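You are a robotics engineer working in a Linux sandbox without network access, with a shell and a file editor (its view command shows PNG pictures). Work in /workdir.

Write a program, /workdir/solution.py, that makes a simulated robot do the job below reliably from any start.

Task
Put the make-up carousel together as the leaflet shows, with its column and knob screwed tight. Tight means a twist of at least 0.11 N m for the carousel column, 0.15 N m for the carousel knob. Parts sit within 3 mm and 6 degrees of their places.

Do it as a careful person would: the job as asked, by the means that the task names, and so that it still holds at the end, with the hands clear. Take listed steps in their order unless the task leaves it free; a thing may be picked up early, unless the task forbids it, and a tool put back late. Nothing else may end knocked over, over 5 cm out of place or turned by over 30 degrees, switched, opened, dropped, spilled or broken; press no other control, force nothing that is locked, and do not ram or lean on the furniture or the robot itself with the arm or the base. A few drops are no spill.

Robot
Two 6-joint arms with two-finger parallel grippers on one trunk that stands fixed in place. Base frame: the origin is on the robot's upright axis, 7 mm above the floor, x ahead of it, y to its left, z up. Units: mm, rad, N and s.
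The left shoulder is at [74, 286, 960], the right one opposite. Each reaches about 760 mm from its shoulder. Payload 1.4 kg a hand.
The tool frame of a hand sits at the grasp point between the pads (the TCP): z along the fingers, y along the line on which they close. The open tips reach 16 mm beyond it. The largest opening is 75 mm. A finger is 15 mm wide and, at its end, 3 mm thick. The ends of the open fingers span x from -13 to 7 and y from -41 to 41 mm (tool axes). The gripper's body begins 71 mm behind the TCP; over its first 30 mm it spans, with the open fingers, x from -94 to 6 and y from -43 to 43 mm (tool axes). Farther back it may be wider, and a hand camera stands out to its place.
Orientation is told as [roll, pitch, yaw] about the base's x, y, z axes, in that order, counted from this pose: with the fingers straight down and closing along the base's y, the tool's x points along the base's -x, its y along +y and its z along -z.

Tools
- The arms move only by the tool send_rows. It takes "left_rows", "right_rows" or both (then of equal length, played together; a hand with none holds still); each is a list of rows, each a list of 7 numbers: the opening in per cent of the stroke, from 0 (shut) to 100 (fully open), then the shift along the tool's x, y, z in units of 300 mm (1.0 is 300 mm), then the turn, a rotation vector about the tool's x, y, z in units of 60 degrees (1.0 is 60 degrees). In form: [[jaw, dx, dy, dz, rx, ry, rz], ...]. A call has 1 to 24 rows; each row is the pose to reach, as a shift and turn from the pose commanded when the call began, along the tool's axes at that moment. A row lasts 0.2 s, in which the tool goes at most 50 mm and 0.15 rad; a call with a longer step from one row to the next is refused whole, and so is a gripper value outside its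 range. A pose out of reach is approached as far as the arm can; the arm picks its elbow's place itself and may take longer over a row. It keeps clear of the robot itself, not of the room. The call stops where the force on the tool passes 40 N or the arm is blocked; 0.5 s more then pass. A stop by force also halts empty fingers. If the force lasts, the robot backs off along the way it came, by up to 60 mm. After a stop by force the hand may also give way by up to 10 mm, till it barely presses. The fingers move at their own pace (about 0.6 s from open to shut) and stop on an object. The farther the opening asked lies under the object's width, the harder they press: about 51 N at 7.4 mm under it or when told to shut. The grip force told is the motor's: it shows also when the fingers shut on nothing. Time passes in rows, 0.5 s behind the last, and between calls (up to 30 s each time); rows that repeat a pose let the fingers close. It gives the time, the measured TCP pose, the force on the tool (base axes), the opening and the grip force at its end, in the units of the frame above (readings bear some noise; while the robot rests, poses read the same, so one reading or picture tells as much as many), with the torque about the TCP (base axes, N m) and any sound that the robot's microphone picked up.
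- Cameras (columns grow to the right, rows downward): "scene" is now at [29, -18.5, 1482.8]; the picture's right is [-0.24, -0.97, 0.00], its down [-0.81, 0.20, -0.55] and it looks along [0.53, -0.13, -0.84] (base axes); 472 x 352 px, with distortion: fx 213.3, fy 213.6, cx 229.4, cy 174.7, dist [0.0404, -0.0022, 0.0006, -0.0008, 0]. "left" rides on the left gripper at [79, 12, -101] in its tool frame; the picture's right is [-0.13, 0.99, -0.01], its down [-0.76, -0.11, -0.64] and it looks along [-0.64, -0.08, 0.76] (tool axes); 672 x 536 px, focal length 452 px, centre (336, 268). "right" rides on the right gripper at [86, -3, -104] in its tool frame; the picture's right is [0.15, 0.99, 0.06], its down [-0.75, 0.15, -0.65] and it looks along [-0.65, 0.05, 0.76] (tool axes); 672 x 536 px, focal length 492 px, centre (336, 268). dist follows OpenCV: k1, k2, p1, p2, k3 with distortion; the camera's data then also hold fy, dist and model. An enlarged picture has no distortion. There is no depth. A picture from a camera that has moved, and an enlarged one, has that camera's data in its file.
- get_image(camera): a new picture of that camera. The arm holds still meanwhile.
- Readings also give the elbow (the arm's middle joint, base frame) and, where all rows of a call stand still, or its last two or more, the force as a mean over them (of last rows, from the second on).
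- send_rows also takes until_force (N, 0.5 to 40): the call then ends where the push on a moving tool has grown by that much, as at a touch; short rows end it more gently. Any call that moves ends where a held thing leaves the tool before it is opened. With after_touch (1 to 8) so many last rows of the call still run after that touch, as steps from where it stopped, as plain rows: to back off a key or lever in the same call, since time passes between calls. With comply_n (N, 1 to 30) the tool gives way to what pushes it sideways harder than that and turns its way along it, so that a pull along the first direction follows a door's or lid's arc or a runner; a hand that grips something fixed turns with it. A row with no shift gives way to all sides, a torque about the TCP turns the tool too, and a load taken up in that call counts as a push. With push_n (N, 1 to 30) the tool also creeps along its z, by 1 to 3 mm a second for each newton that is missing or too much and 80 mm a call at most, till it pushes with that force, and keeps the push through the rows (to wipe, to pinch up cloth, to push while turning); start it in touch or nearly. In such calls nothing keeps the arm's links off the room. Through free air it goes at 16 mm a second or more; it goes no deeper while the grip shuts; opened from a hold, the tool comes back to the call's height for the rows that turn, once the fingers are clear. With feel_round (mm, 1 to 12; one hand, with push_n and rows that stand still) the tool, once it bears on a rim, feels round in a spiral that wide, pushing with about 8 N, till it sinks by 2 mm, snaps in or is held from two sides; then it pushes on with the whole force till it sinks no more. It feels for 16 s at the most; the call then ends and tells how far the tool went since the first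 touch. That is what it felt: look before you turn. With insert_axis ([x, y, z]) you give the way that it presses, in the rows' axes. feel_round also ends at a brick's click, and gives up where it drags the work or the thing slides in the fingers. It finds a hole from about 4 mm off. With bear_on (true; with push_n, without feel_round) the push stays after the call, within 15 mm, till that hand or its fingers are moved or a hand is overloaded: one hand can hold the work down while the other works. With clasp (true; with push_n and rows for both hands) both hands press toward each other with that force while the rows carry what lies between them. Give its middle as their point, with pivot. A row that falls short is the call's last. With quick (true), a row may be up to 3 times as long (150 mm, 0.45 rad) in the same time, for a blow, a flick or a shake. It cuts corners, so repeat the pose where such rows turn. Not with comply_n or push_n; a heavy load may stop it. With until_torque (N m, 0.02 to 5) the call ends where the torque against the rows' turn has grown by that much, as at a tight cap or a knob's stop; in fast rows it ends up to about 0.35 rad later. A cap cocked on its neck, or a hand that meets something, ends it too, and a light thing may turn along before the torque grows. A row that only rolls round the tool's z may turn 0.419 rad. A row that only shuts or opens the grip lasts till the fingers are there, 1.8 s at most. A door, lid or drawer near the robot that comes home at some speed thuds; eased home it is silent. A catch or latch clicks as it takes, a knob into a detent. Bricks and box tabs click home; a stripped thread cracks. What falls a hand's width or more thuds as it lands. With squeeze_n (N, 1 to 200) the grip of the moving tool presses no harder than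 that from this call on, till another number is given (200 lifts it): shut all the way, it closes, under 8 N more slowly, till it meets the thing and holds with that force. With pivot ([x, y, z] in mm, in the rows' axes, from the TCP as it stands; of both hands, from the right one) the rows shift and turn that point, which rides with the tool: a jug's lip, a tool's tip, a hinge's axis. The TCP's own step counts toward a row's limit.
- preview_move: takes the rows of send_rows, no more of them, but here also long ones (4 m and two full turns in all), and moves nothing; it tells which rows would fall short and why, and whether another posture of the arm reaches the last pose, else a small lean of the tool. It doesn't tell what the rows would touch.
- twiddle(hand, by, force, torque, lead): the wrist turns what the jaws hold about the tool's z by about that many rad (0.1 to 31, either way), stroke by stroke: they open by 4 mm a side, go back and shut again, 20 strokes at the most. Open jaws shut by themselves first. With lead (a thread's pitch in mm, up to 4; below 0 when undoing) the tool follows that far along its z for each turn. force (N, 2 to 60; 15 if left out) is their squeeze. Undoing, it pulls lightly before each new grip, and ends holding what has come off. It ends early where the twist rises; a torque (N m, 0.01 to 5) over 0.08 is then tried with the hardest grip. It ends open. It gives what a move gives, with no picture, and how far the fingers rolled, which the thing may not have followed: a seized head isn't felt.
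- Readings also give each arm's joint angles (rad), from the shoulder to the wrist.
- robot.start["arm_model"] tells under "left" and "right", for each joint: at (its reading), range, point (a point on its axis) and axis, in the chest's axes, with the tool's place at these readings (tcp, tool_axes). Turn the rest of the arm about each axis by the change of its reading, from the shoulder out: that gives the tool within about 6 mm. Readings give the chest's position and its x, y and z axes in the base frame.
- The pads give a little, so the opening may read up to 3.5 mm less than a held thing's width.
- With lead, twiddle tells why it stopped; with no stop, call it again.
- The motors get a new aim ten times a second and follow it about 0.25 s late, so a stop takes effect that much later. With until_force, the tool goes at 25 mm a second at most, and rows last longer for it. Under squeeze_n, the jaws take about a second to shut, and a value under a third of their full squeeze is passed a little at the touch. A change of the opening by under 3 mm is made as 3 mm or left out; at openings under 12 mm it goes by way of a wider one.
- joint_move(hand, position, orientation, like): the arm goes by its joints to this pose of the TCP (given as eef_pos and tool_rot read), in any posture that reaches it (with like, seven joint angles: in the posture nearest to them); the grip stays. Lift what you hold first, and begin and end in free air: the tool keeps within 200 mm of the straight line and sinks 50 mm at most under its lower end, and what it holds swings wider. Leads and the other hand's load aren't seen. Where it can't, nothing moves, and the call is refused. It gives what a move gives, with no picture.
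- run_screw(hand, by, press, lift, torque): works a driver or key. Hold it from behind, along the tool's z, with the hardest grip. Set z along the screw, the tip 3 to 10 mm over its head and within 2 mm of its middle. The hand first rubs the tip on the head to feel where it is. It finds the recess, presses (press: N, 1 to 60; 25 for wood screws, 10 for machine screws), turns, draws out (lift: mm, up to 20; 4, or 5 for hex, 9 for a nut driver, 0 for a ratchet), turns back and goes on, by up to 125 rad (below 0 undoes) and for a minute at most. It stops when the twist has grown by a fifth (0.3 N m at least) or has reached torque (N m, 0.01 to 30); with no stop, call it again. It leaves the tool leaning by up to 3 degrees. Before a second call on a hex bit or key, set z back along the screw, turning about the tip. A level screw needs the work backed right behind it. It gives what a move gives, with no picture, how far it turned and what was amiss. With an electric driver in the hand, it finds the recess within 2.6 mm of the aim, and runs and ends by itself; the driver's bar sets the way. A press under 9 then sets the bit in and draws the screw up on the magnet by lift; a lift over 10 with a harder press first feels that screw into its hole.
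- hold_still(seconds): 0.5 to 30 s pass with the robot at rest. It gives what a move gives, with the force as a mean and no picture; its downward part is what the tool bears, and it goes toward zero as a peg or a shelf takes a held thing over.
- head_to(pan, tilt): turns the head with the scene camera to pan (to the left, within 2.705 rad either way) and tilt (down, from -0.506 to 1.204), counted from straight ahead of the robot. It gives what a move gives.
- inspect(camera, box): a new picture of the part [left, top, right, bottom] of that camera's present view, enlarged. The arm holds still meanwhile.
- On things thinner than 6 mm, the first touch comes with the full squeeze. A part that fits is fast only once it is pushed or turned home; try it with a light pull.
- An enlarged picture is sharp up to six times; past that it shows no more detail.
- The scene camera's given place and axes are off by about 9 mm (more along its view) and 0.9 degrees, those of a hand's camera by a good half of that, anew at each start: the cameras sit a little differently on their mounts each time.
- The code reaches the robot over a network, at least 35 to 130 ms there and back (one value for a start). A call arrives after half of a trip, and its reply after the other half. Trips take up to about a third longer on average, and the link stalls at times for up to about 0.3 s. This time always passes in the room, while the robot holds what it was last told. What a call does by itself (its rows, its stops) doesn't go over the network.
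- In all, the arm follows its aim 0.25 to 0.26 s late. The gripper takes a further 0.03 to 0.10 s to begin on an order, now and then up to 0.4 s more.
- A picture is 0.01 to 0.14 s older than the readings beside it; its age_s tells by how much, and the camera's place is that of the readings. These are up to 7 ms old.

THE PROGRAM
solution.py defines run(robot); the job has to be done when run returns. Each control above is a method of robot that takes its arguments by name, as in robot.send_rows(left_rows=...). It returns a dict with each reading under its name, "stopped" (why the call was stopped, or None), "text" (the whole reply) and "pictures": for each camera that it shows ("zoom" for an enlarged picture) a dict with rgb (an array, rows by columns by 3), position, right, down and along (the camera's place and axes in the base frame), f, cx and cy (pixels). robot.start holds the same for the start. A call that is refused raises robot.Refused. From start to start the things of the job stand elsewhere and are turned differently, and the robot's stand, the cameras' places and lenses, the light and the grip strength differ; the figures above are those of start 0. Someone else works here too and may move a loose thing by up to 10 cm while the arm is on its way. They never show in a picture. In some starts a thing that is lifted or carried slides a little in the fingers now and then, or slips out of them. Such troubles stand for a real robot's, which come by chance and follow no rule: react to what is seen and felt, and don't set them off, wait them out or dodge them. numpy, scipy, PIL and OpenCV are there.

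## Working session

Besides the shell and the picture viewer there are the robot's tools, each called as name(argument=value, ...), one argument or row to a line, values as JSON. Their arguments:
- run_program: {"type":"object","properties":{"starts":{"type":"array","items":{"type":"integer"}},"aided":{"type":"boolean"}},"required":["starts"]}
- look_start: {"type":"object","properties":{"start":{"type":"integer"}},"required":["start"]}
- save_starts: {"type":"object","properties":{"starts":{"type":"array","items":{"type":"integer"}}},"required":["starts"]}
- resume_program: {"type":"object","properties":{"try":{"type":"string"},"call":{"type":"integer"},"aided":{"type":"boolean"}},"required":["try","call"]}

Start 0 reads:
time_s: 0.0
left_eef_pos: [268.9, 50.6, 952.4]
left_tool_rot: [0.002, -0.005, -0.003]
left_force: [-0.3, 1.0, -0.8]
left_wrist_torque: [0.01, -0.01, -0.01]
left_grip_width: 74.9
left_grip_force: 0.0
left_joint angles: [0.782, 0.319, 0.0, 1.56, 1.258, 1.574, 0.778]
left_elbow: [133.0, 227.1, 1210.9]
right_eef_pos: [202.3, -520.0, 992.1]
right_tool_rot: [-0.018, 0.003, -0.005]
right_force: [-0.7, 0.3, -0.2]
right_wrist_torque: [-0.03, 0.01, 0.01]
right_grip_width: 74.9
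right_grip_force: 0.0
right_joint angles: [-0.86, 0.051, 0.0, 1.726, 1.353, 1.585, -0.855]
right_elbow: [82.0, -324.8, 1224.0]
chest position: [0.1, 0.0, 960.1]
chest axes: [[1.0, 0.0, 0.0], [0.0, 1.0, 0.0], [0.0, 0.0, 1.0]]
head pan, tilt: [-0.243, 0.99]
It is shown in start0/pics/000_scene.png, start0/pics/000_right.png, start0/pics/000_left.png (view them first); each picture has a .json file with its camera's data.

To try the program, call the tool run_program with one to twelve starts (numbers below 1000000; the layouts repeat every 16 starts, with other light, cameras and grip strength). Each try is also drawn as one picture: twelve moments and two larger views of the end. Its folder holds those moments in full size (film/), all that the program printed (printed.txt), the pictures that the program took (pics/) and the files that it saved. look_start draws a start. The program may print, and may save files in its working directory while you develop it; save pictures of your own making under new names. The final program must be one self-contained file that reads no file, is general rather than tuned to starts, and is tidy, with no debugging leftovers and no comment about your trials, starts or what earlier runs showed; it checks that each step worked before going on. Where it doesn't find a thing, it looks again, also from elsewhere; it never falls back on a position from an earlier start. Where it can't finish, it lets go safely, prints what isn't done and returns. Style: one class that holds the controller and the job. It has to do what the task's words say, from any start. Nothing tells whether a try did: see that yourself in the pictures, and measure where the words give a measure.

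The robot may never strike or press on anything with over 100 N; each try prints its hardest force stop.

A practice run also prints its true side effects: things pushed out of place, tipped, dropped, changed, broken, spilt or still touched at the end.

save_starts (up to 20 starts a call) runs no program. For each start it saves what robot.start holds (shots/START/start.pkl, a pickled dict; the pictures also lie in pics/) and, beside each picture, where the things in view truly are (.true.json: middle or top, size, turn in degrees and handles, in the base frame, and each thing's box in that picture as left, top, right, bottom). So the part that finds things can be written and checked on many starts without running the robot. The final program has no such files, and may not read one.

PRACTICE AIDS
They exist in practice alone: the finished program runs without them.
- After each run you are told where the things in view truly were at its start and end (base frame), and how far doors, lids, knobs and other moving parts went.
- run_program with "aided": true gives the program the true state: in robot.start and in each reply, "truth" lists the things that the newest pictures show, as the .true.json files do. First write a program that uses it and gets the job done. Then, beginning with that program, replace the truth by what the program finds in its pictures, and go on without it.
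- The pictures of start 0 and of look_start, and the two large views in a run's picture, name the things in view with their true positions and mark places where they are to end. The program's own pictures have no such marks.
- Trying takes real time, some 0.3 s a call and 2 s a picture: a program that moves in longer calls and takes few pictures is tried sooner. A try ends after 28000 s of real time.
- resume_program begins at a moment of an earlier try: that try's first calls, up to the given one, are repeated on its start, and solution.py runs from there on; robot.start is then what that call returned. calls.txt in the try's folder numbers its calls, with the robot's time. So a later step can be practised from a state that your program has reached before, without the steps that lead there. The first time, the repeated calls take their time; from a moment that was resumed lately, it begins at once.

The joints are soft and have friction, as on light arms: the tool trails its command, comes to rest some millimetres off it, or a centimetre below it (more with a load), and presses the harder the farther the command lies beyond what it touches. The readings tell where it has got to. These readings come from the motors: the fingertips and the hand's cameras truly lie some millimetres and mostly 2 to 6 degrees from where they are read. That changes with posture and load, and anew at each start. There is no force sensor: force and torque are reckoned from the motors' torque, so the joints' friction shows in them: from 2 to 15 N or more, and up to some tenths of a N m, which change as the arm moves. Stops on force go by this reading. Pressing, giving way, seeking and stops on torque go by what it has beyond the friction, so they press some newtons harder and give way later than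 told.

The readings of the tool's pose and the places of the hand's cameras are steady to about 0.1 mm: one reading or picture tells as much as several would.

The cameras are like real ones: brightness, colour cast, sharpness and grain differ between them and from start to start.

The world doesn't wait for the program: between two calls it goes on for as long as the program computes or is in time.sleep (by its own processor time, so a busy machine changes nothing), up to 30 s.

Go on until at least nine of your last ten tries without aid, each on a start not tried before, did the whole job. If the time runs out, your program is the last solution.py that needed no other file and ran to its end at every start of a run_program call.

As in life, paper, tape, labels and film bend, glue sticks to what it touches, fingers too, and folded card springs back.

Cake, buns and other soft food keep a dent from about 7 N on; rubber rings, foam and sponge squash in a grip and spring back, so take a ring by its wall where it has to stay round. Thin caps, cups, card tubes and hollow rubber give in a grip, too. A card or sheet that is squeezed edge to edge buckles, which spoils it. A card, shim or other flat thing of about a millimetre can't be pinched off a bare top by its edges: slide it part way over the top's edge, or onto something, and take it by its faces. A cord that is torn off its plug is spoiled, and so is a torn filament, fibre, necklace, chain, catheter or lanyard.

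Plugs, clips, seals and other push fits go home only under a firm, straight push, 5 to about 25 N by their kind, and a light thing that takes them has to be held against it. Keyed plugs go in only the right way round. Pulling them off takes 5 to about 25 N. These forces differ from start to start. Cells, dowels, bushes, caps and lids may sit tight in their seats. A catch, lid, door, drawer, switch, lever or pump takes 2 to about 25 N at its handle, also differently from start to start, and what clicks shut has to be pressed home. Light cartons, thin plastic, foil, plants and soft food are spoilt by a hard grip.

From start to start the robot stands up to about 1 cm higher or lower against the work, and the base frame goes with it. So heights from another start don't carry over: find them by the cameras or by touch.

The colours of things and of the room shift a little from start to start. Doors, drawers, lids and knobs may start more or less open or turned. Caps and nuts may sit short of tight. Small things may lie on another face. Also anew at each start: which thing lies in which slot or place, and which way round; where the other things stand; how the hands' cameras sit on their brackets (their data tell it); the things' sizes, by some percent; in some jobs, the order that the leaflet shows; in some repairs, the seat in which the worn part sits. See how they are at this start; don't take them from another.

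```bash
cd /workdir; ls -laR . | head -50; cat start0/pics/*.json; nproc; free -g; python3 -V
```

```text
.:
total 16
drwxr-xr-x  4 agent agent 4096 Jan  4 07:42 .
drwxr-xr-x 22 root  root  4096 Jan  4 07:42 ..
drwxr-xr-x  2 agent agent 4096 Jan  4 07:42 pics
drwxr-xr-x  3 agent agent 4096 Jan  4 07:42 start0

./pics:
total 8
drwxr-xr-x 2 agent agent 4096 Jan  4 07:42 .
drwxr-xr-x 4 agent agent 4096 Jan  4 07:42 ..

./start0:
total 12
drwxr-xr-x 3 agent agent 4096 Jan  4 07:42 .
drwxr-xr-x 4 agent agent 4096 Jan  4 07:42 ..
drwxr-xr-x 2 agent agent 4096 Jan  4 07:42 pics

./start0/pics:
total 1152
drwxr-xr-x 2 agent agent   4096 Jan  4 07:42 .
drwxr-xr-x 3 agent agent   4096 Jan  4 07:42 ..
-rw-r--r-- 1 agent agent    196 Jan  1  1970 000_left.json
-rw-r--r-- 1 agent agent 418736 Jan  1  1970 000_left.png
-rw-r--r-- 1 agent agent    194 Jan  1  1970 000_right.json
-rw-r--r-- 1 agent agent 480567 Jan  1  1970 000_right.png
-rw-r--r-- 1 agent agent    274 Jan  1  1970 000_scene.json
-rw-r--r-- 1 agent agent 252396 Jan  1  1970 000_scene.png
{"position": [189.6, 62.5, 1053.1], "right": [0.1346, 0.9908, 0.0115], "down": [0.7535, -0.1099, 0.6482], "along": [0.6435, -0.0786, -0.7614], "f": 451.9, "cx": 336.0, "cy": 268.0, "age_s": 0.054}{"position": [116.5, -521.3, 1096.4], "right": [-0.1417, 0.9867, -0.08], "down": [0.7492, 0.1597, 0.6428], "along": [0.647, 0.0311, -0.7618], "f": 491.6, "cx": 336.0, "cy": 268.0, "age_s": 0.03}{"position": [29.0, -18.5, 1482.8], "right": [-0.2395, -0.9709, 0.0], "down": [-0.8119, 0.2003, -0.5484], "along": [0.5325, -0.1313, -0.8362], "f": 213.3, "cx": 229.4, "cy": 174.7, "fy": 213.6, "dist": [0.0404, -0.0022, 0.0006, -0.0008, 0], "model": "radial", "age_s": 0.04}2
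               total        used        free      shared  buff/cache   available
Mem:               3           0           3           0           0           3
Swap:              0           0           0
Python 3.13.15
```

View /workdir/start0/pics/000_scene.png

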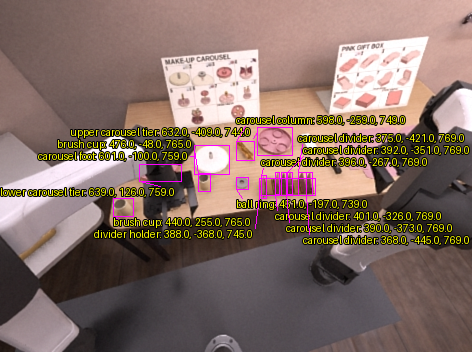

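View /workdir/start0/pics/000_right.png

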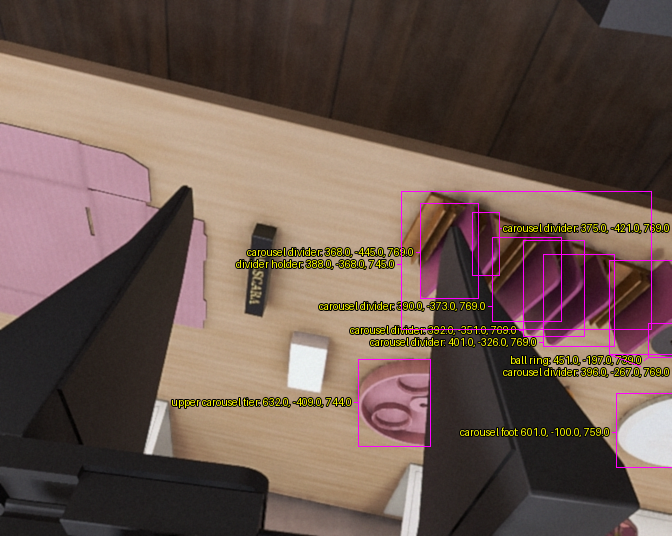

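View /workdir/start0/pics/000_left.png

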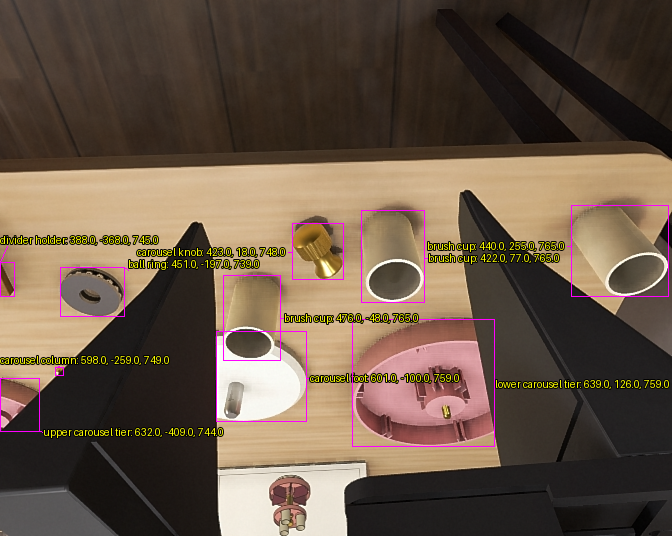

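save_starts(
  starts=[0,1,2,3,4,5,6,7,8,9,10,11,12,13,14,15],
)

```text
shots/0: start.pkl, pics/000_scene.true.json, pics/000_right.true.json, pics/000_left.true.json
shots/1: start.pkl, pics/000_scene.true.json, pics/000_right.true.json, pics/000_left.true.json
shots/2: start.pkl, pics/000_scene.true.json, pics/000_right.true.json, pics/000_left.true.json
shots/3: start.pkl, pics/000_scene.true.json, pics/000_right.true.json, pics/000_left.true.json
shots/4: start.pkl, pics/000_scene.true.json, pics/000_right.true.json, pics/000_left.true.json
shots/5: start.pkl, pics/000_scene.true.json, pics/000_right.true.json, pics/000_left.true.json
shots/6: start.pkl, pics/000_scene.true.json, pics/000_right.true.json, pics/000_left.true.json
shots/7: start.pkl, pics/000_scene.true.json, pics/000_right.true.json, pics/000_left.true.json
shots/8: start.pkl, pics/000_scene.true.json, pics/000_right.true.json, pics/000_left.true.json
shots/9: start.pkl, pics/000_scene.true.json, pics/000_right.true.json, pics/000_left.true.json
shots/10: start.pkl, pics/000_scene.true.json, pics/000_right.true.json, pics/000_left.true.json
shots/11: start.pkl, pics/000_scene.true.json, pics/000_right.true.json, pics/000_left.true.json
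shots/12: start.pkl, pics/000_scene.true.json, pics/000_right.true.json, pics/000_left.true.json
shots/13: start.pkl, pics/000_scene.true.json, pics/000_right.true.json, pics/000_left.true.json
shots/14: start.pkl, pics/000_scene.true.json, pics/000_right.true.json, pics/000_left.true.json
shots/15: start.pkl, pics/000_scene.true.json, pics/000_right.true.json, pics/000_left.true.json
```

```bash
cd /workdir; cat > solution.py <<'E'
import numpy as np
def run(robot):
    s=robot.start
    print({k:(v if k not in('pictures',) else list(v)) for k,v in s.items()})
    for box in ([155,45,265,130],[160,55,215,95],[205,50,262,95],[160,85,220,128],[205,85,262,128],[185,120,300,205],[250,160,325,205],[230,120,300,170]):
        r=robot.inspect(camera='scene',box=box)
        print(r['text'], {k:{a:(b if a!='rgb' else b.shape) for a,b in v.items()} for k,v in r['pictures'].items()})
E
```

```text
(no output)
```

run_program(
  starts=[0],
  aided=true,
)

```text
start 0: the program ran to its end; ended at 1 s after 8 calls; force stops 0; side effects: none; picture: runs/002_start0/film.png
truly, at the start (base frame, mm): carousel foot middle [601.0, -100.0, 759.0], turned -175.0 degrees; ball ring middle [451.0, -197.0, 739.0], turned 116.0 degrees; lower carousel tier middle [639.0, 126.0, 759.0], turned 135.0 degrees; carousel divider middle [396.0, -267.0, 769.0], turned 165.0 degrees; carousel divider middle [401.0, -326.0, 769.0], turned 161.0 degrees; carousel divider middle [392.0, -351.0, 769.0], turned 167.0 degrees; carousel divider middle [390.0, -373.0, 769.0], turned 159.0 degrees; carousel divider middle [375.0, -421.0, 769.0], turned 167.0 degrees; carousel divider middle [368.0, -445.0, 769.0], turned 158.0 degrees; upper carousel tier middle [632.0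, -409.0, 744.0], turned -130.0 degrees; brush cup middle [476.0, -48.0, 765.0], turned -19.0 degrees; brush cup middle [422.0, 77.0, 765.0], turned -4.0 degrees; brush cup middle [440.0, 255.0, 765.0], turned -122.0 degrees; carousel column middle [598.0, -259.0, 749.0], turned -162.0 degrees; carousel knob middle [423.0, 18.0, 748.0], turned 19.0 degrees; divider holder middle [388.0, -368.0, 745.0], turned -103.0 degrees
truly, at the end (base frame, mm): carousel foot middle [601.0, -100.0, 759.0], turned -175.0 degrees; ball ring middle [451.0, -197.0, 739.0], turned 116.0 degrees; lower carousel tier middle [639.0, 126.0, 759.0], turned 135.0 degrees; carousel divider middle [396.0, -267.0, 769.0], turned 165.0 degrees; carousel divider middle [401.0, -326.0, 769.0], turned 161.0 degrees; carousel divider middle [392.0, -351.0, 769.0], turned 167.0 degrees; carousel divider middle [390.0, -373.0, 769.0], turned 159.0 degrees; carousel divider middle [375.0, -421.0, 769.0], turned 167.0 degrees; carousel divider middle [368.0, -445.0, 769.0], turned 158.0 degrees; upper carousel tier middle [632.0, -409.0, 744.0], turned -130.0 degrees; brush cup middle [476.0, -48.0, 765.0], turned -19.0 degrees; brush cup middle [422.0, 77.0, 765.0], turned -4.0 degrees; brush cup middle [440.0, 255.0, 765.0], turned -122.0 degrees; carousel column middle [598.0, -259.0, 749.0], turned -162.0 degrees; carousel knob middle [423.0, 18.0, 748.0], turned 19.0 degrees; divider holder middle [388.0, -368.0, 745.0], turned -103.0 degrees
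21 times; it has an f, cx and cy of its own {'zoom': {'position': array([  29. ,  -18.5, 1482.8]), 'right': array([-0.2395, -0.9709,  0.    ]), 'down': array([-0.8119,  0.2003, -0.5484]), 'along': array([ 0.5325, -0.1313, -0.8362]), 'f': 897.0, 'cx': 316.5, 'cy': 537.3, 'age_s': 0.04, 'rgb': (351, 472, 3)}}
8.65 times; it has an f, cx and cy of its own {'zoom': {'position': array([  29. ,  -18.5, 1482.8]), 'right': array([-0.2395, -0.9709,  0.    ]), 'down': array([-0.8119,  0.2003, -0.5484]), 'along': array([ 0.5325, -0.1313, -0.8362]), 'f': 1845.3, 'cx': 594.4, 'cy': 1027.6, 'age_s': 0.047, 'rgb': (351, 472, 3)}}
7.99 times; it has an f, cx and cy of its own {'zoom': {'position': array([  29. ,  -18.5, 1482.8]), 'right': array([-0.2395, -0.9709,  0.    ]), 'down': array([-0.8119,  0.2003, -0.5484]), 'along': array([ 0.5325, -0.1313, -0.8362]), 'f': 1705.2, 'cx': 203.4, 'cy': 983.4, 'age_s': 0.031, 'rgb': (351, 472, 3)}}
7.92 times; it has an f, cx and cy of its own {'zoom': {'position': array([  29. ,  -18.5, 1482.8]), 'right': array([-0.2395, -0.9709,  0.    ]), 'down': array([-0.8119,  0.2003, -0.5484]), 'along': array([ 0.5325, -0.1313, -0.8362]), 'f': 1688.8, 'cx': 545.7, 'cy': 711.2, 'age_s': 0.025, 'rgb': (351, 472, 3)}}
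8.26 times; it has an f, cx and cy of its own {'zoom': {'position': array([  29. ,  -18.5, 1482.8]), 'right': array([-0.2395, -0.9709,  0.    ]), 'down': array([-0.8119,  0.2003, -0.5484]), 'along': array([ 0.5325, -0.1313, -0.8362]), 'f': 1762.3, 'cx': 201.9, 'cy': 735.5, 'age_s': 0.022, 'rgb': (351, 472, 3)}}
4.12 times; it has an f, cx and cy of its own {'zoom': {'position': array([  29. ,  -18.5, 1482.8]), 'right': array([-0.2395, -0.9709,  0.    ]), 'down': array([-0.8119,  0.2003, -0.5484]), 'along': array([ 0.5325, -0.1313, -0.8362]), 'f': 878.1, 'cx': 182.2, 'cy': 225.3, 'age_s': 0.049, 'rgb': (351, 472, 3)}}
6.34 times; it has an f, cx and cy of its own {'zoom': {'position': array([  29. ,  -18.5, 1482.8]), 'right': array([-0.2395, -0.9709,  0.    ]), 'down': array([-0.8119,  0.2003, -0.5484]), 'along': array([ 0.5325, -0.1313, -0.8362]), 'f': 1353.2, 'cx': -130.5, 'cy': 126.1, 'age_s': 0.046, 'rgb': (351, 472, 3)}}
6.77 times; it has an f, cx and cy of its own {'zoom': {'position': array([  29. ,  -18.5, 1482.8]), 'right': array([-0.2395, -0.9709,  0.    ]), 'down': array([-0.8119,  0.2003, -0.5484]), 'along': array([ 0.5325, -0.1313, -0.8362]), 'f': 1443.7, 'cx': -4.4, 'cy': 375.4, 'age_s': 0.037, 'rgb': (351, 472, 3)}}
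```

```bash
cd /workdir; ls -R runs | head -60; head -c 9000 runs/002_start0/printed.txt; cat shots/0/pics/000_scene.true.json
```

```text
runs:
002_start0

runs/002_start0:
calls.txt
film
film.png
pics
printed.txt
solution.py

runs/002_start0/film:
00_0s.png
01_0s.png
02_0s.png
03_0s.png
04_0s.png
05_0s.png
06_1s.png
07_1s.png
08_1s.png
09_1s.png
10_1s.png
11_1s.png

runs/002_start0/pics:
000_left.json
000_left.png
000_right.json
000_right.png
000_scene.json
000_scene.png
001_zoom.json
001_zoom.png
002_zoom.json
002_zoom.png
003_zoom.json
003_zoom.png
004_zoom.json
004_zoom.png
005_zoom.json
005_zoom.png
006_zoom.json
006_zoom.png
007_zoom.json
007_zoom.png
008_zoom.json
008_zoom.png
{'stopped': None, 'text': 'time_s: 0.0\nleft_eef_pos: [268.9, 50.6, 952.4]\nleft_tool_rot: [0.002, -0.005, -0.003]\nleft_force: [-0.3, 1.0, -0.8]\nleft_wrist_torque: [0.01, -0.01, -0.01]\nleft_grip_width: 74.9\nleft_grip_force: 0.0\nleft_joint angles: [0.782, 0.319, 0.0, 1.56, 1.258, 1.574, 0.778]\nleft_elbow: [133.0, 227.1, 1210.9]\nright_eef_pos: [202.3, -520.0, 992.1]\nright_tool_rot: [-0.018, 0.003, -0.005]\nright_force: [-0.7, 0.3, -0.2]\nright_wrist_torque: [-0.03, 0.01, 0.01]\nright_grip_width: 74.9\nright_grip_force: 0.0\nright_joint angles: [-0.86, 0.051, 0.0, 1.726, 1.353, 1.585, -0.855]\nright_elbow: [82.0, -324.8, 1224.0]\nchest position: [0.1, 0.0, 960.1]\nchest axes: [[1.0, 0.0, 0.0], [0.0, 1.0, 0.0], [0.0, 0.0, 1.0]]\nhead pan, tilt: [-0.243, 0.99]', 'time_s': 0.0, 'left_eef_pos': [268.9, 50.6, 952.4], 'left_tool_rot': [0.002, -0.005, -0.003], 'left_force': [-0.3, 1.0, -0.8], 'left_wrist_torque': [0.01, -0.01, -0.01], 'left_grip_width': 74.9, 'left_grip_force': 0.0, 'left_joint angles': [0.782, 0.319, 0.0, 1.56, 1.258, 1.574, 0.778], 'left_elbow': [133.0, 227.1, 1210.9], 'right_eef_pos':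 [202.3, -520.0, 992.1], 'right_tool_rot': [-0.018, 0.003, -0.005], 'right_force': [-0.7, 0.3, -0.2], 'right_wrist_torque': [-0.03, 0.01, 0.01], 'right_grip_width': 74.9, 'right_grip_force': 0.0, 'right_joint angles': [-0.86, 0.051, 0.0, 1.726, 1.353, 1.585, -0.855], 'right_elbow': [82.0, -324.8, 1224.0], 'chest position': [0.1, 0.0, 960.1], 'chest axes': [[1.0, 0.0, 0.0], [0.0, 1.0, 0.0], [0.0, 0.0, 1.0]], 'head pan, tilt': [-0.243, 0.99], 'truth': [{'name': 'carousel foot', 'centre': [601.0, -100.0, 759.0], 'size': [154.0, 154.0, 51.0], 'yaw': -175.0, 'tilt': 0, 'foot_top_z': [733.0, 785.0]}, {'name': 'ball ring', 'centre': [451.0, -197.0, 739.0], 'size': [51.0, 51.0, 12.0], 'yaw': 116.0, 'tilt': 0, 'foot_top_z': [733.0, 745.0]}, {'name': 'lower carousel tier', 'centre': [639.0, 126.0, 759.0], 'size': [201.0, 201.0, 51.0], 'yaw': 135.0, 'tilt': 0, 'foot_top_z': [733.0, 785.0]}, {'name': 'carousel divider', 'centre': [396.0, -267.0, 769.0], 'size': [75.0, 3.0, 54.0], 'yaw': 165.0, 'tilt': 0, 'foot_top_z': [742.0, 795.0]}, {'name': 'carousel divider', 'centre': [401.0, -326.0, 769.0], 'size': [75.0, 3.0, 54.0], 'yaw': 161.0, 'tilt': 0, 'foot_top_z': [742.0, 795.0]}, {'name': 'carousel divider', 'centre': [392.0, -351.0, 769.0], 'size': [75.0, 3.0, 54.0], 'yaw': 167.0, 'tilt': 0, 'foot_top_z': [742.0, 795.0]}, {'name': 'carousel divider', 'centre': [390.0, -373.0, 769.0], 'size': [75.0, 3.0, 54.0], 'yaw': 159.0, 'tilt': 0, 'foot_top_z': [742.0, 795.0]}, {'name': 'carousel divider', 'centre': [375.0, -421.0, 769.0], 'size': [75.0, 3.0, 54.0], 'yaw': 167.0, 'tilt': 0, 'foot_top_z': [742.0, 795.0]}, {'name': 'carousel divider', 'centre': [368.0, -445.0, 769.0], 'size': [75.0, 3.0, 54.0], 'yaw': 158.0, 'tilt': 0, 'foot_top_z': [742.0, 795.0]}, {'name': 'upper carousel tier',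 'centre': [632.0, -409.0, 744.0], 'size': [158.0, 158.0, 21.0], 'yaw': -130.0, 'tilt': 0, 'foot_top_z': [733.0, 755.0]}, {'name': 'brush cup', 'centre': [476.0, -48.0, 765.0], 'size': [43.0, 43.0, 64.0], 'yaw': -19.0, 'tilt': 0, 'foot_top_z': [733.0, 797.0]}, {'name': 'brush cup', 'centre': [422.0, 77.0, 765.0], 'size': [43.0, 43.0, 64.0], 'yaw': -4.0, 'tilt': 0, 'foot_top_z': [733.0, 797.0]}, {'name': 'brush cup', 'centre': [440.0, 255.0, 765.0], 'size': [43.0, 43.0, 64.0], 'yaw': -122.0, 'tilt': 0, 'foot_top_z': [733.0, 797.0]}, {'name': 'carousel column', 'centre': [598.0, -259.0, 749.0], 'size': [32.0, 32.0, 115.0], 'yaw': -162.0, 'tilt': 90, 'foot_top_z': [733.0, 765.0]}, {'name': 'carousel knob', 'centre': [423.0, 18.0, 748.0], 'size': [29.0, 29.0, 44.0], 'yaw': 19.0, 'tilt': 90, 'foot_top_z': [733.0, 763.0]}, {'name': 'divider holder', 'centre': [388.0, -368.0, 745.0], 'size': [214.0, 64.0, 24.0], 'yaw': -103.0, 'tilt': 0, 'foot_top_z': [733.0, 757.0]}], 'pictures': ['scene', 'right', 'left'], 'arm_model': {'left': {'at': [0.78138, 0.32009, 0.0, 1.56085, 1.25821, 1.57481, 0.77842], 'range': [[-2.58309, 3.01942], [-1.53589, 2.05949], [0.0, 0.0], [0.03491, 3.05433], [-1.53589, 1.53589], [0.03491, 3.10669], [-2.05949, 2.05949]], 'point': [[60.0, 300.0, -40.9], [74.2, 285.9, 0.0], [74.2, 285.9, 0.0], [133.1, 227.4, 250.6], [311.8, 50.2, 233.0], [340.0, 22.3, 159.1], [312.1, 50.1, 123.7]], 'axis': [[0.0, 0.0, -1.0], [0.7042, 0.71, 0.0], [0.0, 0.0, 0.0], [0.7042, 0.71, 0.0], [0.7042, 0.71, 0.0], [0.71, -0.7042, 0.0025], [-0.0046, -0.0011, 1.0]], 'slides': [False, False, False, False, False, False, False], 'tcp': [268.7, 50.4, -7.5], 'tool_axes': [[-1.0, 0.0029, -0.0046], [0.0029, 1.0, 0.0011], [0.0046, 0.0011, -1.0]]}, 'right': {'at': [-0.85992, 0.05131, 0.0, 1.72596,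 1.3528, 1.58476, -0.85556], 'range': [[-2.58309, 3.01942], [-1.53589, 2.05949], [0.0, 0.0], [0.03491, 3.05433], [-1.53589, 1.53589], [0.03491, 3.10669], [-2.05949, 2.05949]], 'point': [[60.0, -300.0, -40.9], [73.1, -315.1, 0.0], [73.1, -315.1, 0.0], [81.9, -325.4, 263.7], [246.4, -516.5, 272.1], [272.7, -547.0, 198.6], [246.8, -517.7, 162.8]], 'axis': [[0.0, 0.0, 1.0], [0.7578, 0.6525, 0.0], [0.0, 0.0, 0.0], [0.7578, 0.6525, 0.0], [0.7578, 0.6525, 0.0], [-0.6524, 0.7578, -0.0114], [-0.0032, -0.0178, -0.9998]], 'slides': [False, False, False, False, False, False, False], 'tcp': [202.4, -519.9, 32.0], 'tool_axes': [[-1.0, 0.0046, 0.0031], [0.0045, 0.9998, -0.0178], [-0.0032, -0.0178, -0.9998]]}}}
4.21 times; it has an f, cx and cy of its own {'zoom': {'position': array([  29. ,  -18.5, 1482.8]), 'right': array([-0.2395, -0.9709,  0.    ]), 'down': array([-0.8119,  0.2003, -0.5484]), 'along': array([ 0.5325, -0.1313, -0.8362]), 'f': 897.0, 'cx': 316.5, 'cy': 537.3, 'age_s': 0.04, 'rgb': (351, 472, 3)}}
8.65 times; it has an f, cx and cy of its own {'zoom': {'position': array([  29. ,  -18.5, 1482.8]), 'right': array([-0.2395, -0.9709,  0.    ]), 'down': array([-0.8119,  0.2003, -0.5484]), 'along': array([ 0.5325, -0.1313, -0.8362]), 'f': 1845.3, 'cx': 594.4, 'cy': 1027.6, 'age_s': 0.047, 'rgb': (351, 472, 3)}}
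7.99 times; it has an f, cx and cy of its own {'zoom': {'position': array([  29. ,  -18.5, 1482.8]), 'right': array([-0.2395, -0.9709,  0.    ]), 'down': array([-0.8119,  0.2003, -0.5484]), 'along': array([ 0.5325, -0.1313, -0.8362]), 'f': 1705.2, 'cx': 203.4, 'cy': 983.4, 'age_s': 0.031, 'rgb': (351, 472, 3)}}
7.92 times; it has an f, cx and cy of its own {'zoom': {'position': array([  29. ,  -18.5, 1482.8]), 'right': array([-0.2395, -0.9709,  0.    ]), 'down': array([-0.8119,  0.2003, -0.5484]), 'along': array([ 0.5325, -0.1313, -0.8362]), 'f': 1688.8, 'cx': 545.7, 'cy': 711.2, 'age_s': 0.025, 'rgb': (351, 472, 3)}}
8.26 times; it has an f, cx and cy of its own {'zoom': {'position': array([  29. ,  -18.5, 1482.8]), 'right': array([-0.2395, -0.9709,  0.    ]), 'down': array([-0.8119,  0.2003, -0.5484]), 'along': array([ 0.5325, -0.1313, -0.8362]), 'f': 1762.3, 'cx': 201.9, 'cy': 735.5, 'age_s': 0.022, 'rgb': (351, 472, 3)}}
4.12 times; it has an f, cx and cy of its own {'zoom': {'position': array([  29. ,  -18.5, 1482.8]), 'right': array([-0.2395, -0.9709,  0.    ]), 'down': array([-0.8119,  0.2003, -0.5484]), 'along': array([ 0.5325, -0.1313, -0.8362]), 'f': 878.1, 'cx': 182.2, 'cy': 225.3, 'age_s': 0.049, 'rgb': (351, 472, 3)}}
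6.34 times; it has an f, cx and cy of its own {'zoom': {'position': array([  29. ,  -18.5, 1482.8]), 'right': array([-0.2395, -0.9709,  0.    ]), 'down': array([-0.8119,  0.2003, -0.5484]), 'along': array([ 0.5325, -0.1313, -0.8362]), 'f': 1353.2, 'cx': -130.5, 'cy': 126.1, 'age_s': 0.046, 'rgb': (351, 472, 3)}}
6.77 times; it has an f, cx and cy of its own {'zoom': {'position': array([  29. ,  -18.5, 1482.8]), 'right': array([-0.2395, -0.9709,  0.    ]), 'down': array([-0.8119,  0.2003, -0.5484]), 'along': array([ 0.5325, -0.1313, -0.8362]), 'f': 1443.7, 'cx': -4.4, 'cy': 375.4, 'age_s': 0.037, 'rgb': (351, 472, 3)}}
{"time_s": 0.0, "things": [{"name": "carousel foot", "centre": [601.0, -100.0, 759.0], "size": [154.0, 154.0, 51.0], "yaw": -175.0, "tilt": 0, "foot_top_z": [733.0, 785.0], "box": [194, 145, 229, 174]}, {"name": "ball ring", "centre": [451.0, -197.0, 739.0], "size": [51.0, 51.0, 12.0], "yaw": 116.0, "tilt": 0, "foot_top_z": [733.0, 745.0], "box": [236, 177, 248, 189]}, {"name": "lower carousel tier", "centre": [639.0, 126.0, 759.0], "size": [201.0, 201.0, 51.0], "yaw": 135.0, "tilt": 0, "foot_top_z": [733.0, 785.0], "box": [139, 164, 181, 181]}, {"name": "carousel divider", "centre": [396.0, -267.0, 769.0], "size": [75.0, 3.0, 54.0], "yaw": 165.0, "tilt": 0, "foot_top_z": [742.0, 795.0], "box": [261, 175, 266, 198]}, {"name": "carousel divider", "centre": [401.0, -326.0, 769.0], "size": [75.0, 3.0, 54.0], "yaw": 161.0, "tilt": 0, "foot_top_z": [742.0, 795.0], "box": [275, 172, 279, 194]}, {"name": "carousel divider", "centre": [392.0, -351.0, 769.0], "size": [75.0, 3.0, 54.0], "yaw": 167.0, "tilt": 0, "foot_top_z": [742.0, 795.0], "box": [281, 172, 287, 195]}, {"name": "carousel divider", "centre": [390.0, -373.0, 769.0], "size": [75.0, 3.0, 54.0], "yaw": 159.0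, "tilt": 0, "foot_top_z": [742.0, 795.0], "box": [286, 172, 292, 194]}, {"name": "carousel divider", "centre": [375.0, -421.0, 769.0], "size": [75.0, 3.0, 54.0], "yaw": 167.0, "tilt": 0, "foot_top_z": [742.0, 795.0], "box": [298, 172, 306, 195]}, {"name": "carousel divider", "centre": [368.0, -445.0, 769.0], "size": [75.0, 3.0, 54.0], "yaw": 158.0, "tilt": 0, "foot_top_z": [742.0, 795.0], "box": [306, 172, 312, 195]}, {"name": "upper carousel tier", "centre": [632.0, -409.0, 744.0], "size": [158.0, 158.0, 21.0], "yaw": -130.0, "tilt": 0, "foot_top_z": [733.0, 755.0], "box": [257, 127, 292, 155]}, {"name": "brush cup", "centre": [476.0, -48.0, 765.0], "size": [43.0, 43.0, 64.0], "yaw": -19.0, "tilt": 0, "foot_top_z": [733.0, 797.0], "box": [198, 173, 210, 191]}, {"name": "brush cup", "centre": [422.0, 77.0, 765.0], "size": [43.0, 43.0, 64.0], "yaw": -4.0, "tilt": 0, "foot_top_z": [733.0, 797.0]}, {"name": "brush cup", "centre": [440.0, 255.0, 765.0], "size": [43.0, 43.0, 64.0], "yaw": -122.0, "tilt": 0, "foot_top_z": [733.0, 797.0], "box": [113, 198, 133, 216]}, {"name": "carousel column", "centre": [598.0, -259.0, 749.0], "size": [32.0, 32.0, 115.0], "yaw": -162.0, "tilt": 90, "foot_top_z": [733.0, 765.0], "box": [236, 141, 254, 160]}, {"name": "carousel knob", "centre": [423.0, 18.0, 748.0], "size": [29.0, 29.0, 44.0], "yaw": 19.0, "tilt": 90, "foot_top_z": [733.0, 763.0]}, {"name": "divider holder", "centre": [388.0, -368.0, 745.0], "size": [214.0, 64.0, 24.0], "yaw": -103.0, "tilt": 0, "foot_top_z": [733.0, 757.0], "box": [259, 178, 315, 195]}]}
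```

```bash
cd /workdir; mkdir -p tools tmp; cat > tools/mont.py <<'E'
import sys
from PIL import Image, ImageDraw
def mont(out, files, cols=2, scale=1.0):
    ims=[Image.open(f).convert('RGB') for f in files]
    ims=[i.resize((int(i.width*scale),int(i.height*scale)),Image.LANCZOS) for i in ims]
    w=max(i.width for i in ims);h=max(i.height for i in ims)
    rows=(len(ims)+cols-1)//cols
    M=Image.new('RGB',(w*cols,h*rows))
    d=ImageDraw.Draw(M)
    for k,i in enumerate(ims):
        M.paste(i,((k%cols)*w,(k//cols)*h))
        d.text(((k%cols)*w+3,(k//cols)*h+3),'/'.join(files[k].split('/')[-3::2]),fill=(0,255,0))
    M.save(out)
if __name__=='__main__':
    mont(sys.argv[1],sys.argv[4:],int(sys.argv[2]),float(sys.argv[3]))
E
python3 tools/mont.py tmp/a.png 2 1.6 runs/002_start0/pics/00[2-5]_zoom.png;python3 tools/mont.py tmp/b.png 2 1.6 runs/002_start0/pics/00[1678]_zoom.png
```

```text
(no output)
```

View /workdir/tmp/a.png

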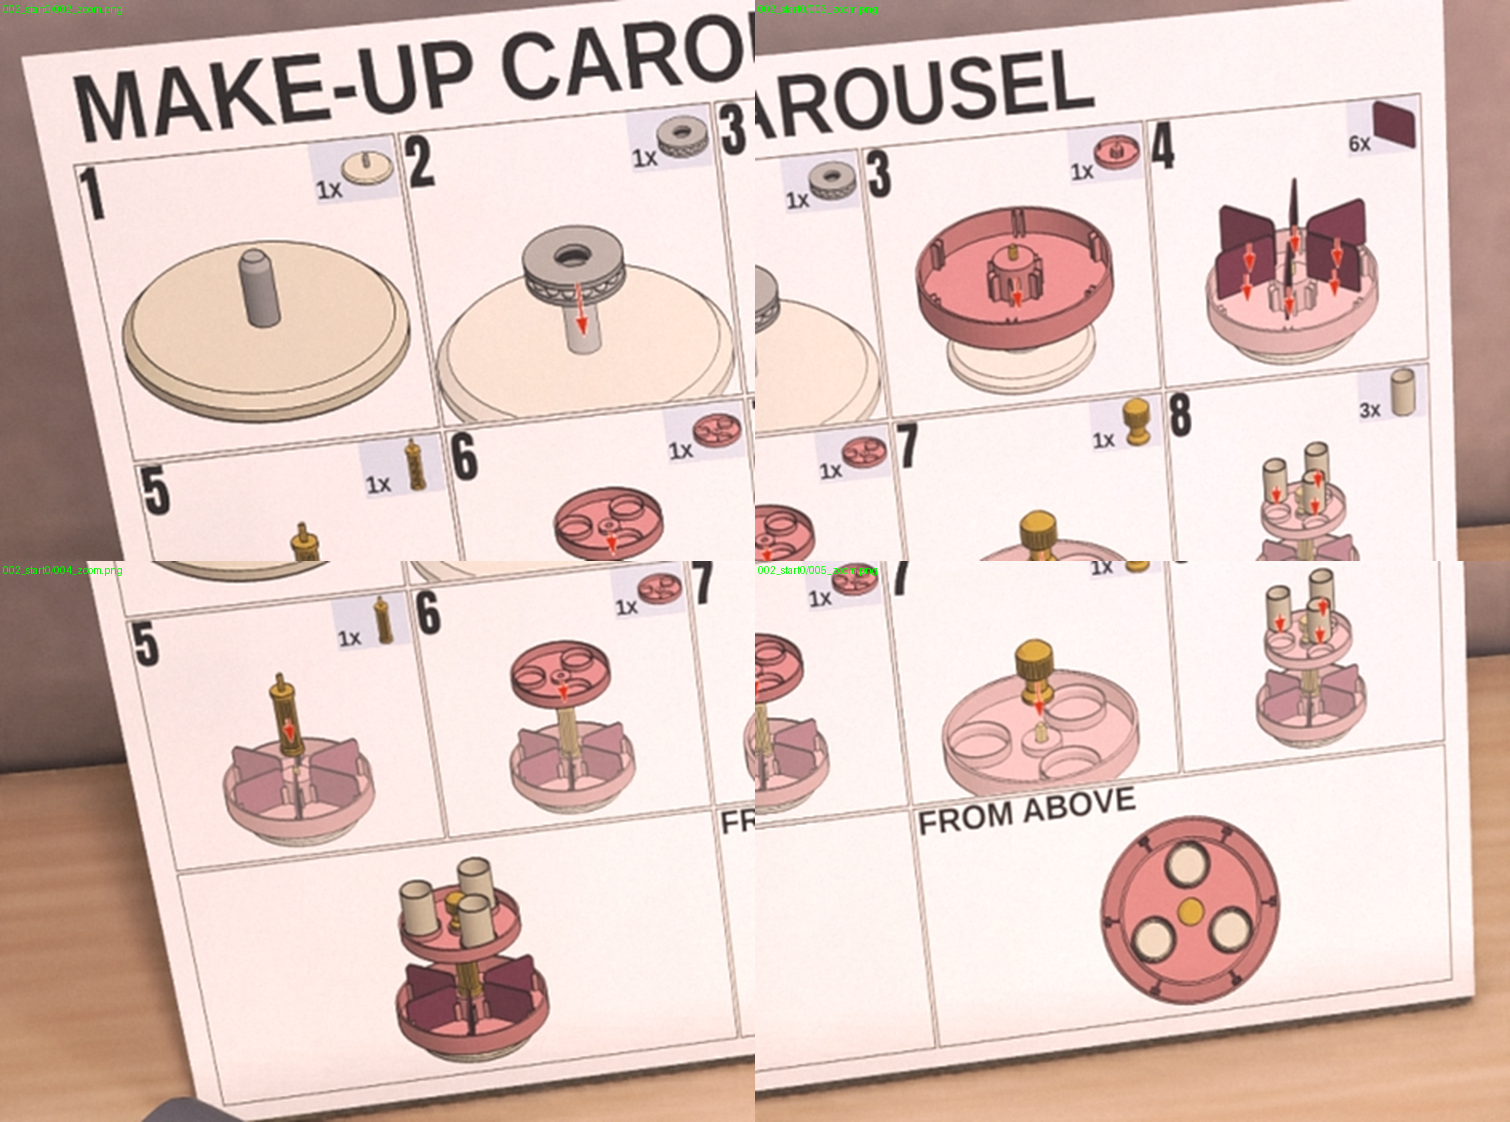

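View /workdir/tmp/b.png

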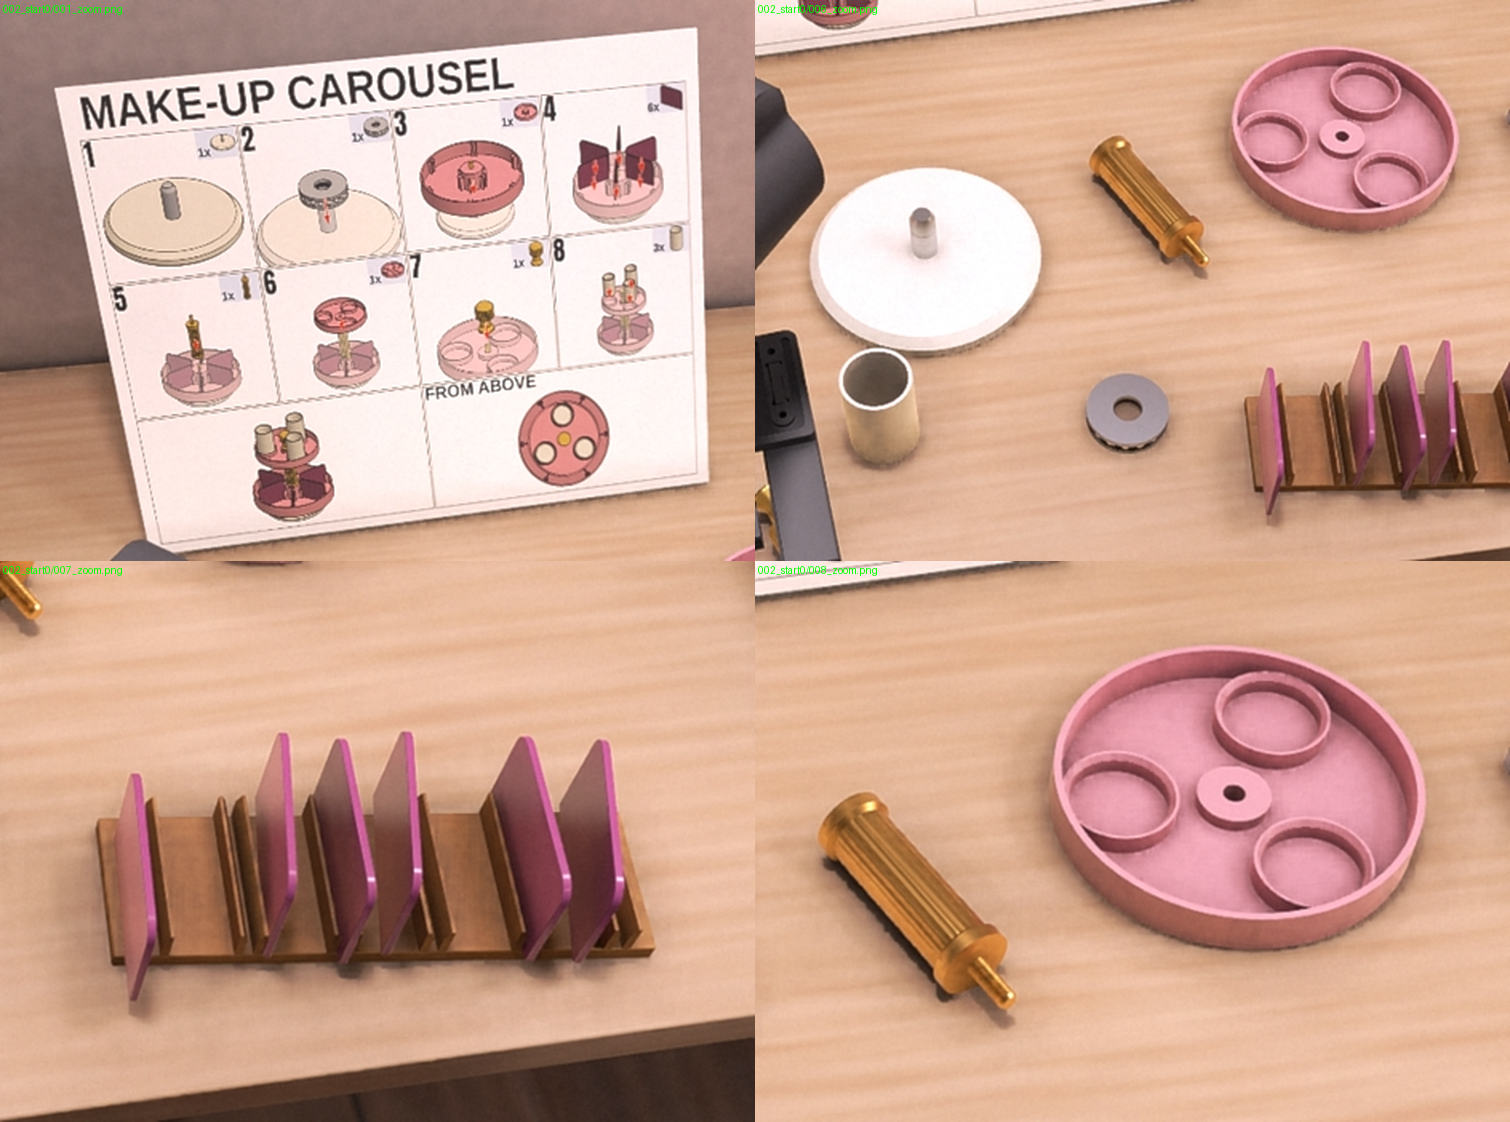

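```bash
cd /workdir; python3 tools/mont.py tmp/a.png 4 1.0 $(for i in $(seq 0 15); do echo shots/$i/pics/000_scene.png; done)
cat > tools/truth.py <<'E'
import json,glob,pickle
def things(s):
    out={}
    for f in glob.glob(f'/workdir/shots/{s}/pics/*.true.json'):
        for t in json.load(open(f))['things']:
            out[(t['name'],tuple(t['centre']))]=t
    return sorted(out.values(),key=lambda t:t['name'])
if __name__=='__main__':
  for s in range(16):
    st=pickle.load(open(f'shots/{s}/start.pkl','rb'))
    print('==',s,st['left_eef_pos'],st['right_eef_pos'],st['head pan, tilt'])
    nd=0
    for t in things(s):
        if 'carousel divider' in t['name']:
            nd+=1
            if nd>1: continue
        print('  ',t['name'].replace('carousel ',''),[int(x) for x in t['centre']],[int(x) for x in t['size']],int(t['yaw']),t['tilt'],end=';')
    print(nd)
E
python3 tools/truth.py
```

```text
== 0 [268.9, 50.6, 952.4] [202.3, -520.0, 992.1] [-0.243, 0.99]
   ball ring [451, -197, 739] [51, 51, 12] 116 0;   brush cup [476, -48, 765] [43, 43, 64] -19 0;   brush cup [422, 77, 765] [43, 43, 64] -4 0;   brush cup [440, 255, 765] [43, 43, 64] -122 0;   column [598, -259, 749] [32, 32, 115] -162 90;   divider [396, -267, 769] [75, 3, 54] 165 0;   foot [601, -100, 759] [154, 154, 51] -175 0;   knob [423, 18, 748] [29, 29, 44] 19 90;   divider holder [388, -368, 745] [214, 64, 24] -103 0;   lower tier [639, 126, 759] [201, 201, 51] 135 0;   upper tier [632, -409, 744] [158, 158, 21] -130 0;6
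== 1 [314.9, 351.7, 950.9] [191.4, -624.8, 954.9] [-0.379, 0.798]
   ball ring [475, -212, 741] [51, 51, 12] -7 0;   boxed mascara [401, -634, 746] [118, 22, 22] -38 90;   brush cup [495, -18, 767] [43, 43, 64] 115 0;   brush cup [552, 4, 767] [43, 43, 64] 70 0;   brush cup [538, 95, 767] [43, 43, 64] -62 0;   column [471, -89, 751] [32, 32, 115] 121 90;   divider [394, -397, 771] [75, 3, 54] 18 0;   foot [661, -243, 761] [154, 154, 51] -126 0;   knob [582, 145, 750] [29, 29, 44] 128 90;   lower tier [736, -22, 761] [202, 202, 51] -45 0;   upper tier [661, -488, 746] [159, 159, 21] 175 0;6
== 2 [308.2, 377.6, 962.4] [303.8, -251.5, 996.1] [-0.098, 0.88]
   ball ring [481, -508, 749] [46, 46, 11] 175 0;   brush cup [473, 228, 772] [38, 38, 57] 115 0;   brush cup [582, 19, 772] [38, 38, 57] -142 0;   brush cup [585, 204, 772] [38, 38, 57] -152 0;   column [558, 146, 758] [29, 29, 102] 10 90;   divider [462, -337, 775] [66, 3, 48] 143 0;   foot [461, -151, 767] [138, 138, 46] 79 0;   knob [445, -26, 757] [26, 26, 40] -133 90;   divider holder [416, -415, 754] [191, 57, 21] -122 0;   lower tier [718, -5, 767] [180, 180, 46] 172 0;   upper tier [632, -348, 753] [141, 141, 19] 124 0;6
== 3 [290.6, 417.7, 962.3] [310.2, -244.8, 1021.8] [-0.136, 0.96]
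   ball ring [504, -256, 751] [47, 47, 11] -180 0;   brush cup [374, 274, 775] [39, 39, 58] 3 0;   brush cup [450, 119, 775] [39, 39, 58] 42 0;   brush cup [439, 359, 775] [39, 39, 58] -117 0;   column [693, 6, 760] [29, 29, 104] 86 90;   divider [364, -214, 778] [68, 3, 49] 0 0;   foot [509, -73, 769] [140, 140, 47] 44 0;   knob [392, 96, 759] [27, 27, 40] -12 90;   divider holder [379, -284, 756] [194, 58, 21] -89 0;   lower tier [590, 285, 769] [183, 183, 47] -83 0;   upper tier [708, -316, 755] [144, 144, 19] -25 0;6
== 4 [329.4, 520.3, 949.4] [324.4, -526.4, 949.3] [0.251, 1.033]
   ball ring [435, 123, 737] [47, 47, 11] 119 0;   brush cup [415, 202, 761] [39, 39, 58] 166 0;   brush cup [359, 390, 761] [39, 39, 58] -112 0;   brush cup [370, 458, 761] [39, 39, 58] -2 0;   column [429, -78, 746] [29, 29, 104] -11 90;   divider [463, -171, 764] [68, 3, 49] -159 0;   foot [605, 53, 755] [140, 140, 47] 85 0;   knob [432, 59, 745] [27, 27, 40] -97 90;   lower tier [562, 310, 755] [183, 183, 47] -38 0;Traceback (most recent call last):
  File "/workdir/tools/truth.py", line 17, in <module>
    print('  ',t['name'].replace('carousel ',''),[int(x) for x in t['centre']],[int(x) for x in t['size']],int(t['yaw']),t['tilt'],end=';')
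                                                                                                ~^^^^^^^^
KeyError: 'size'
```

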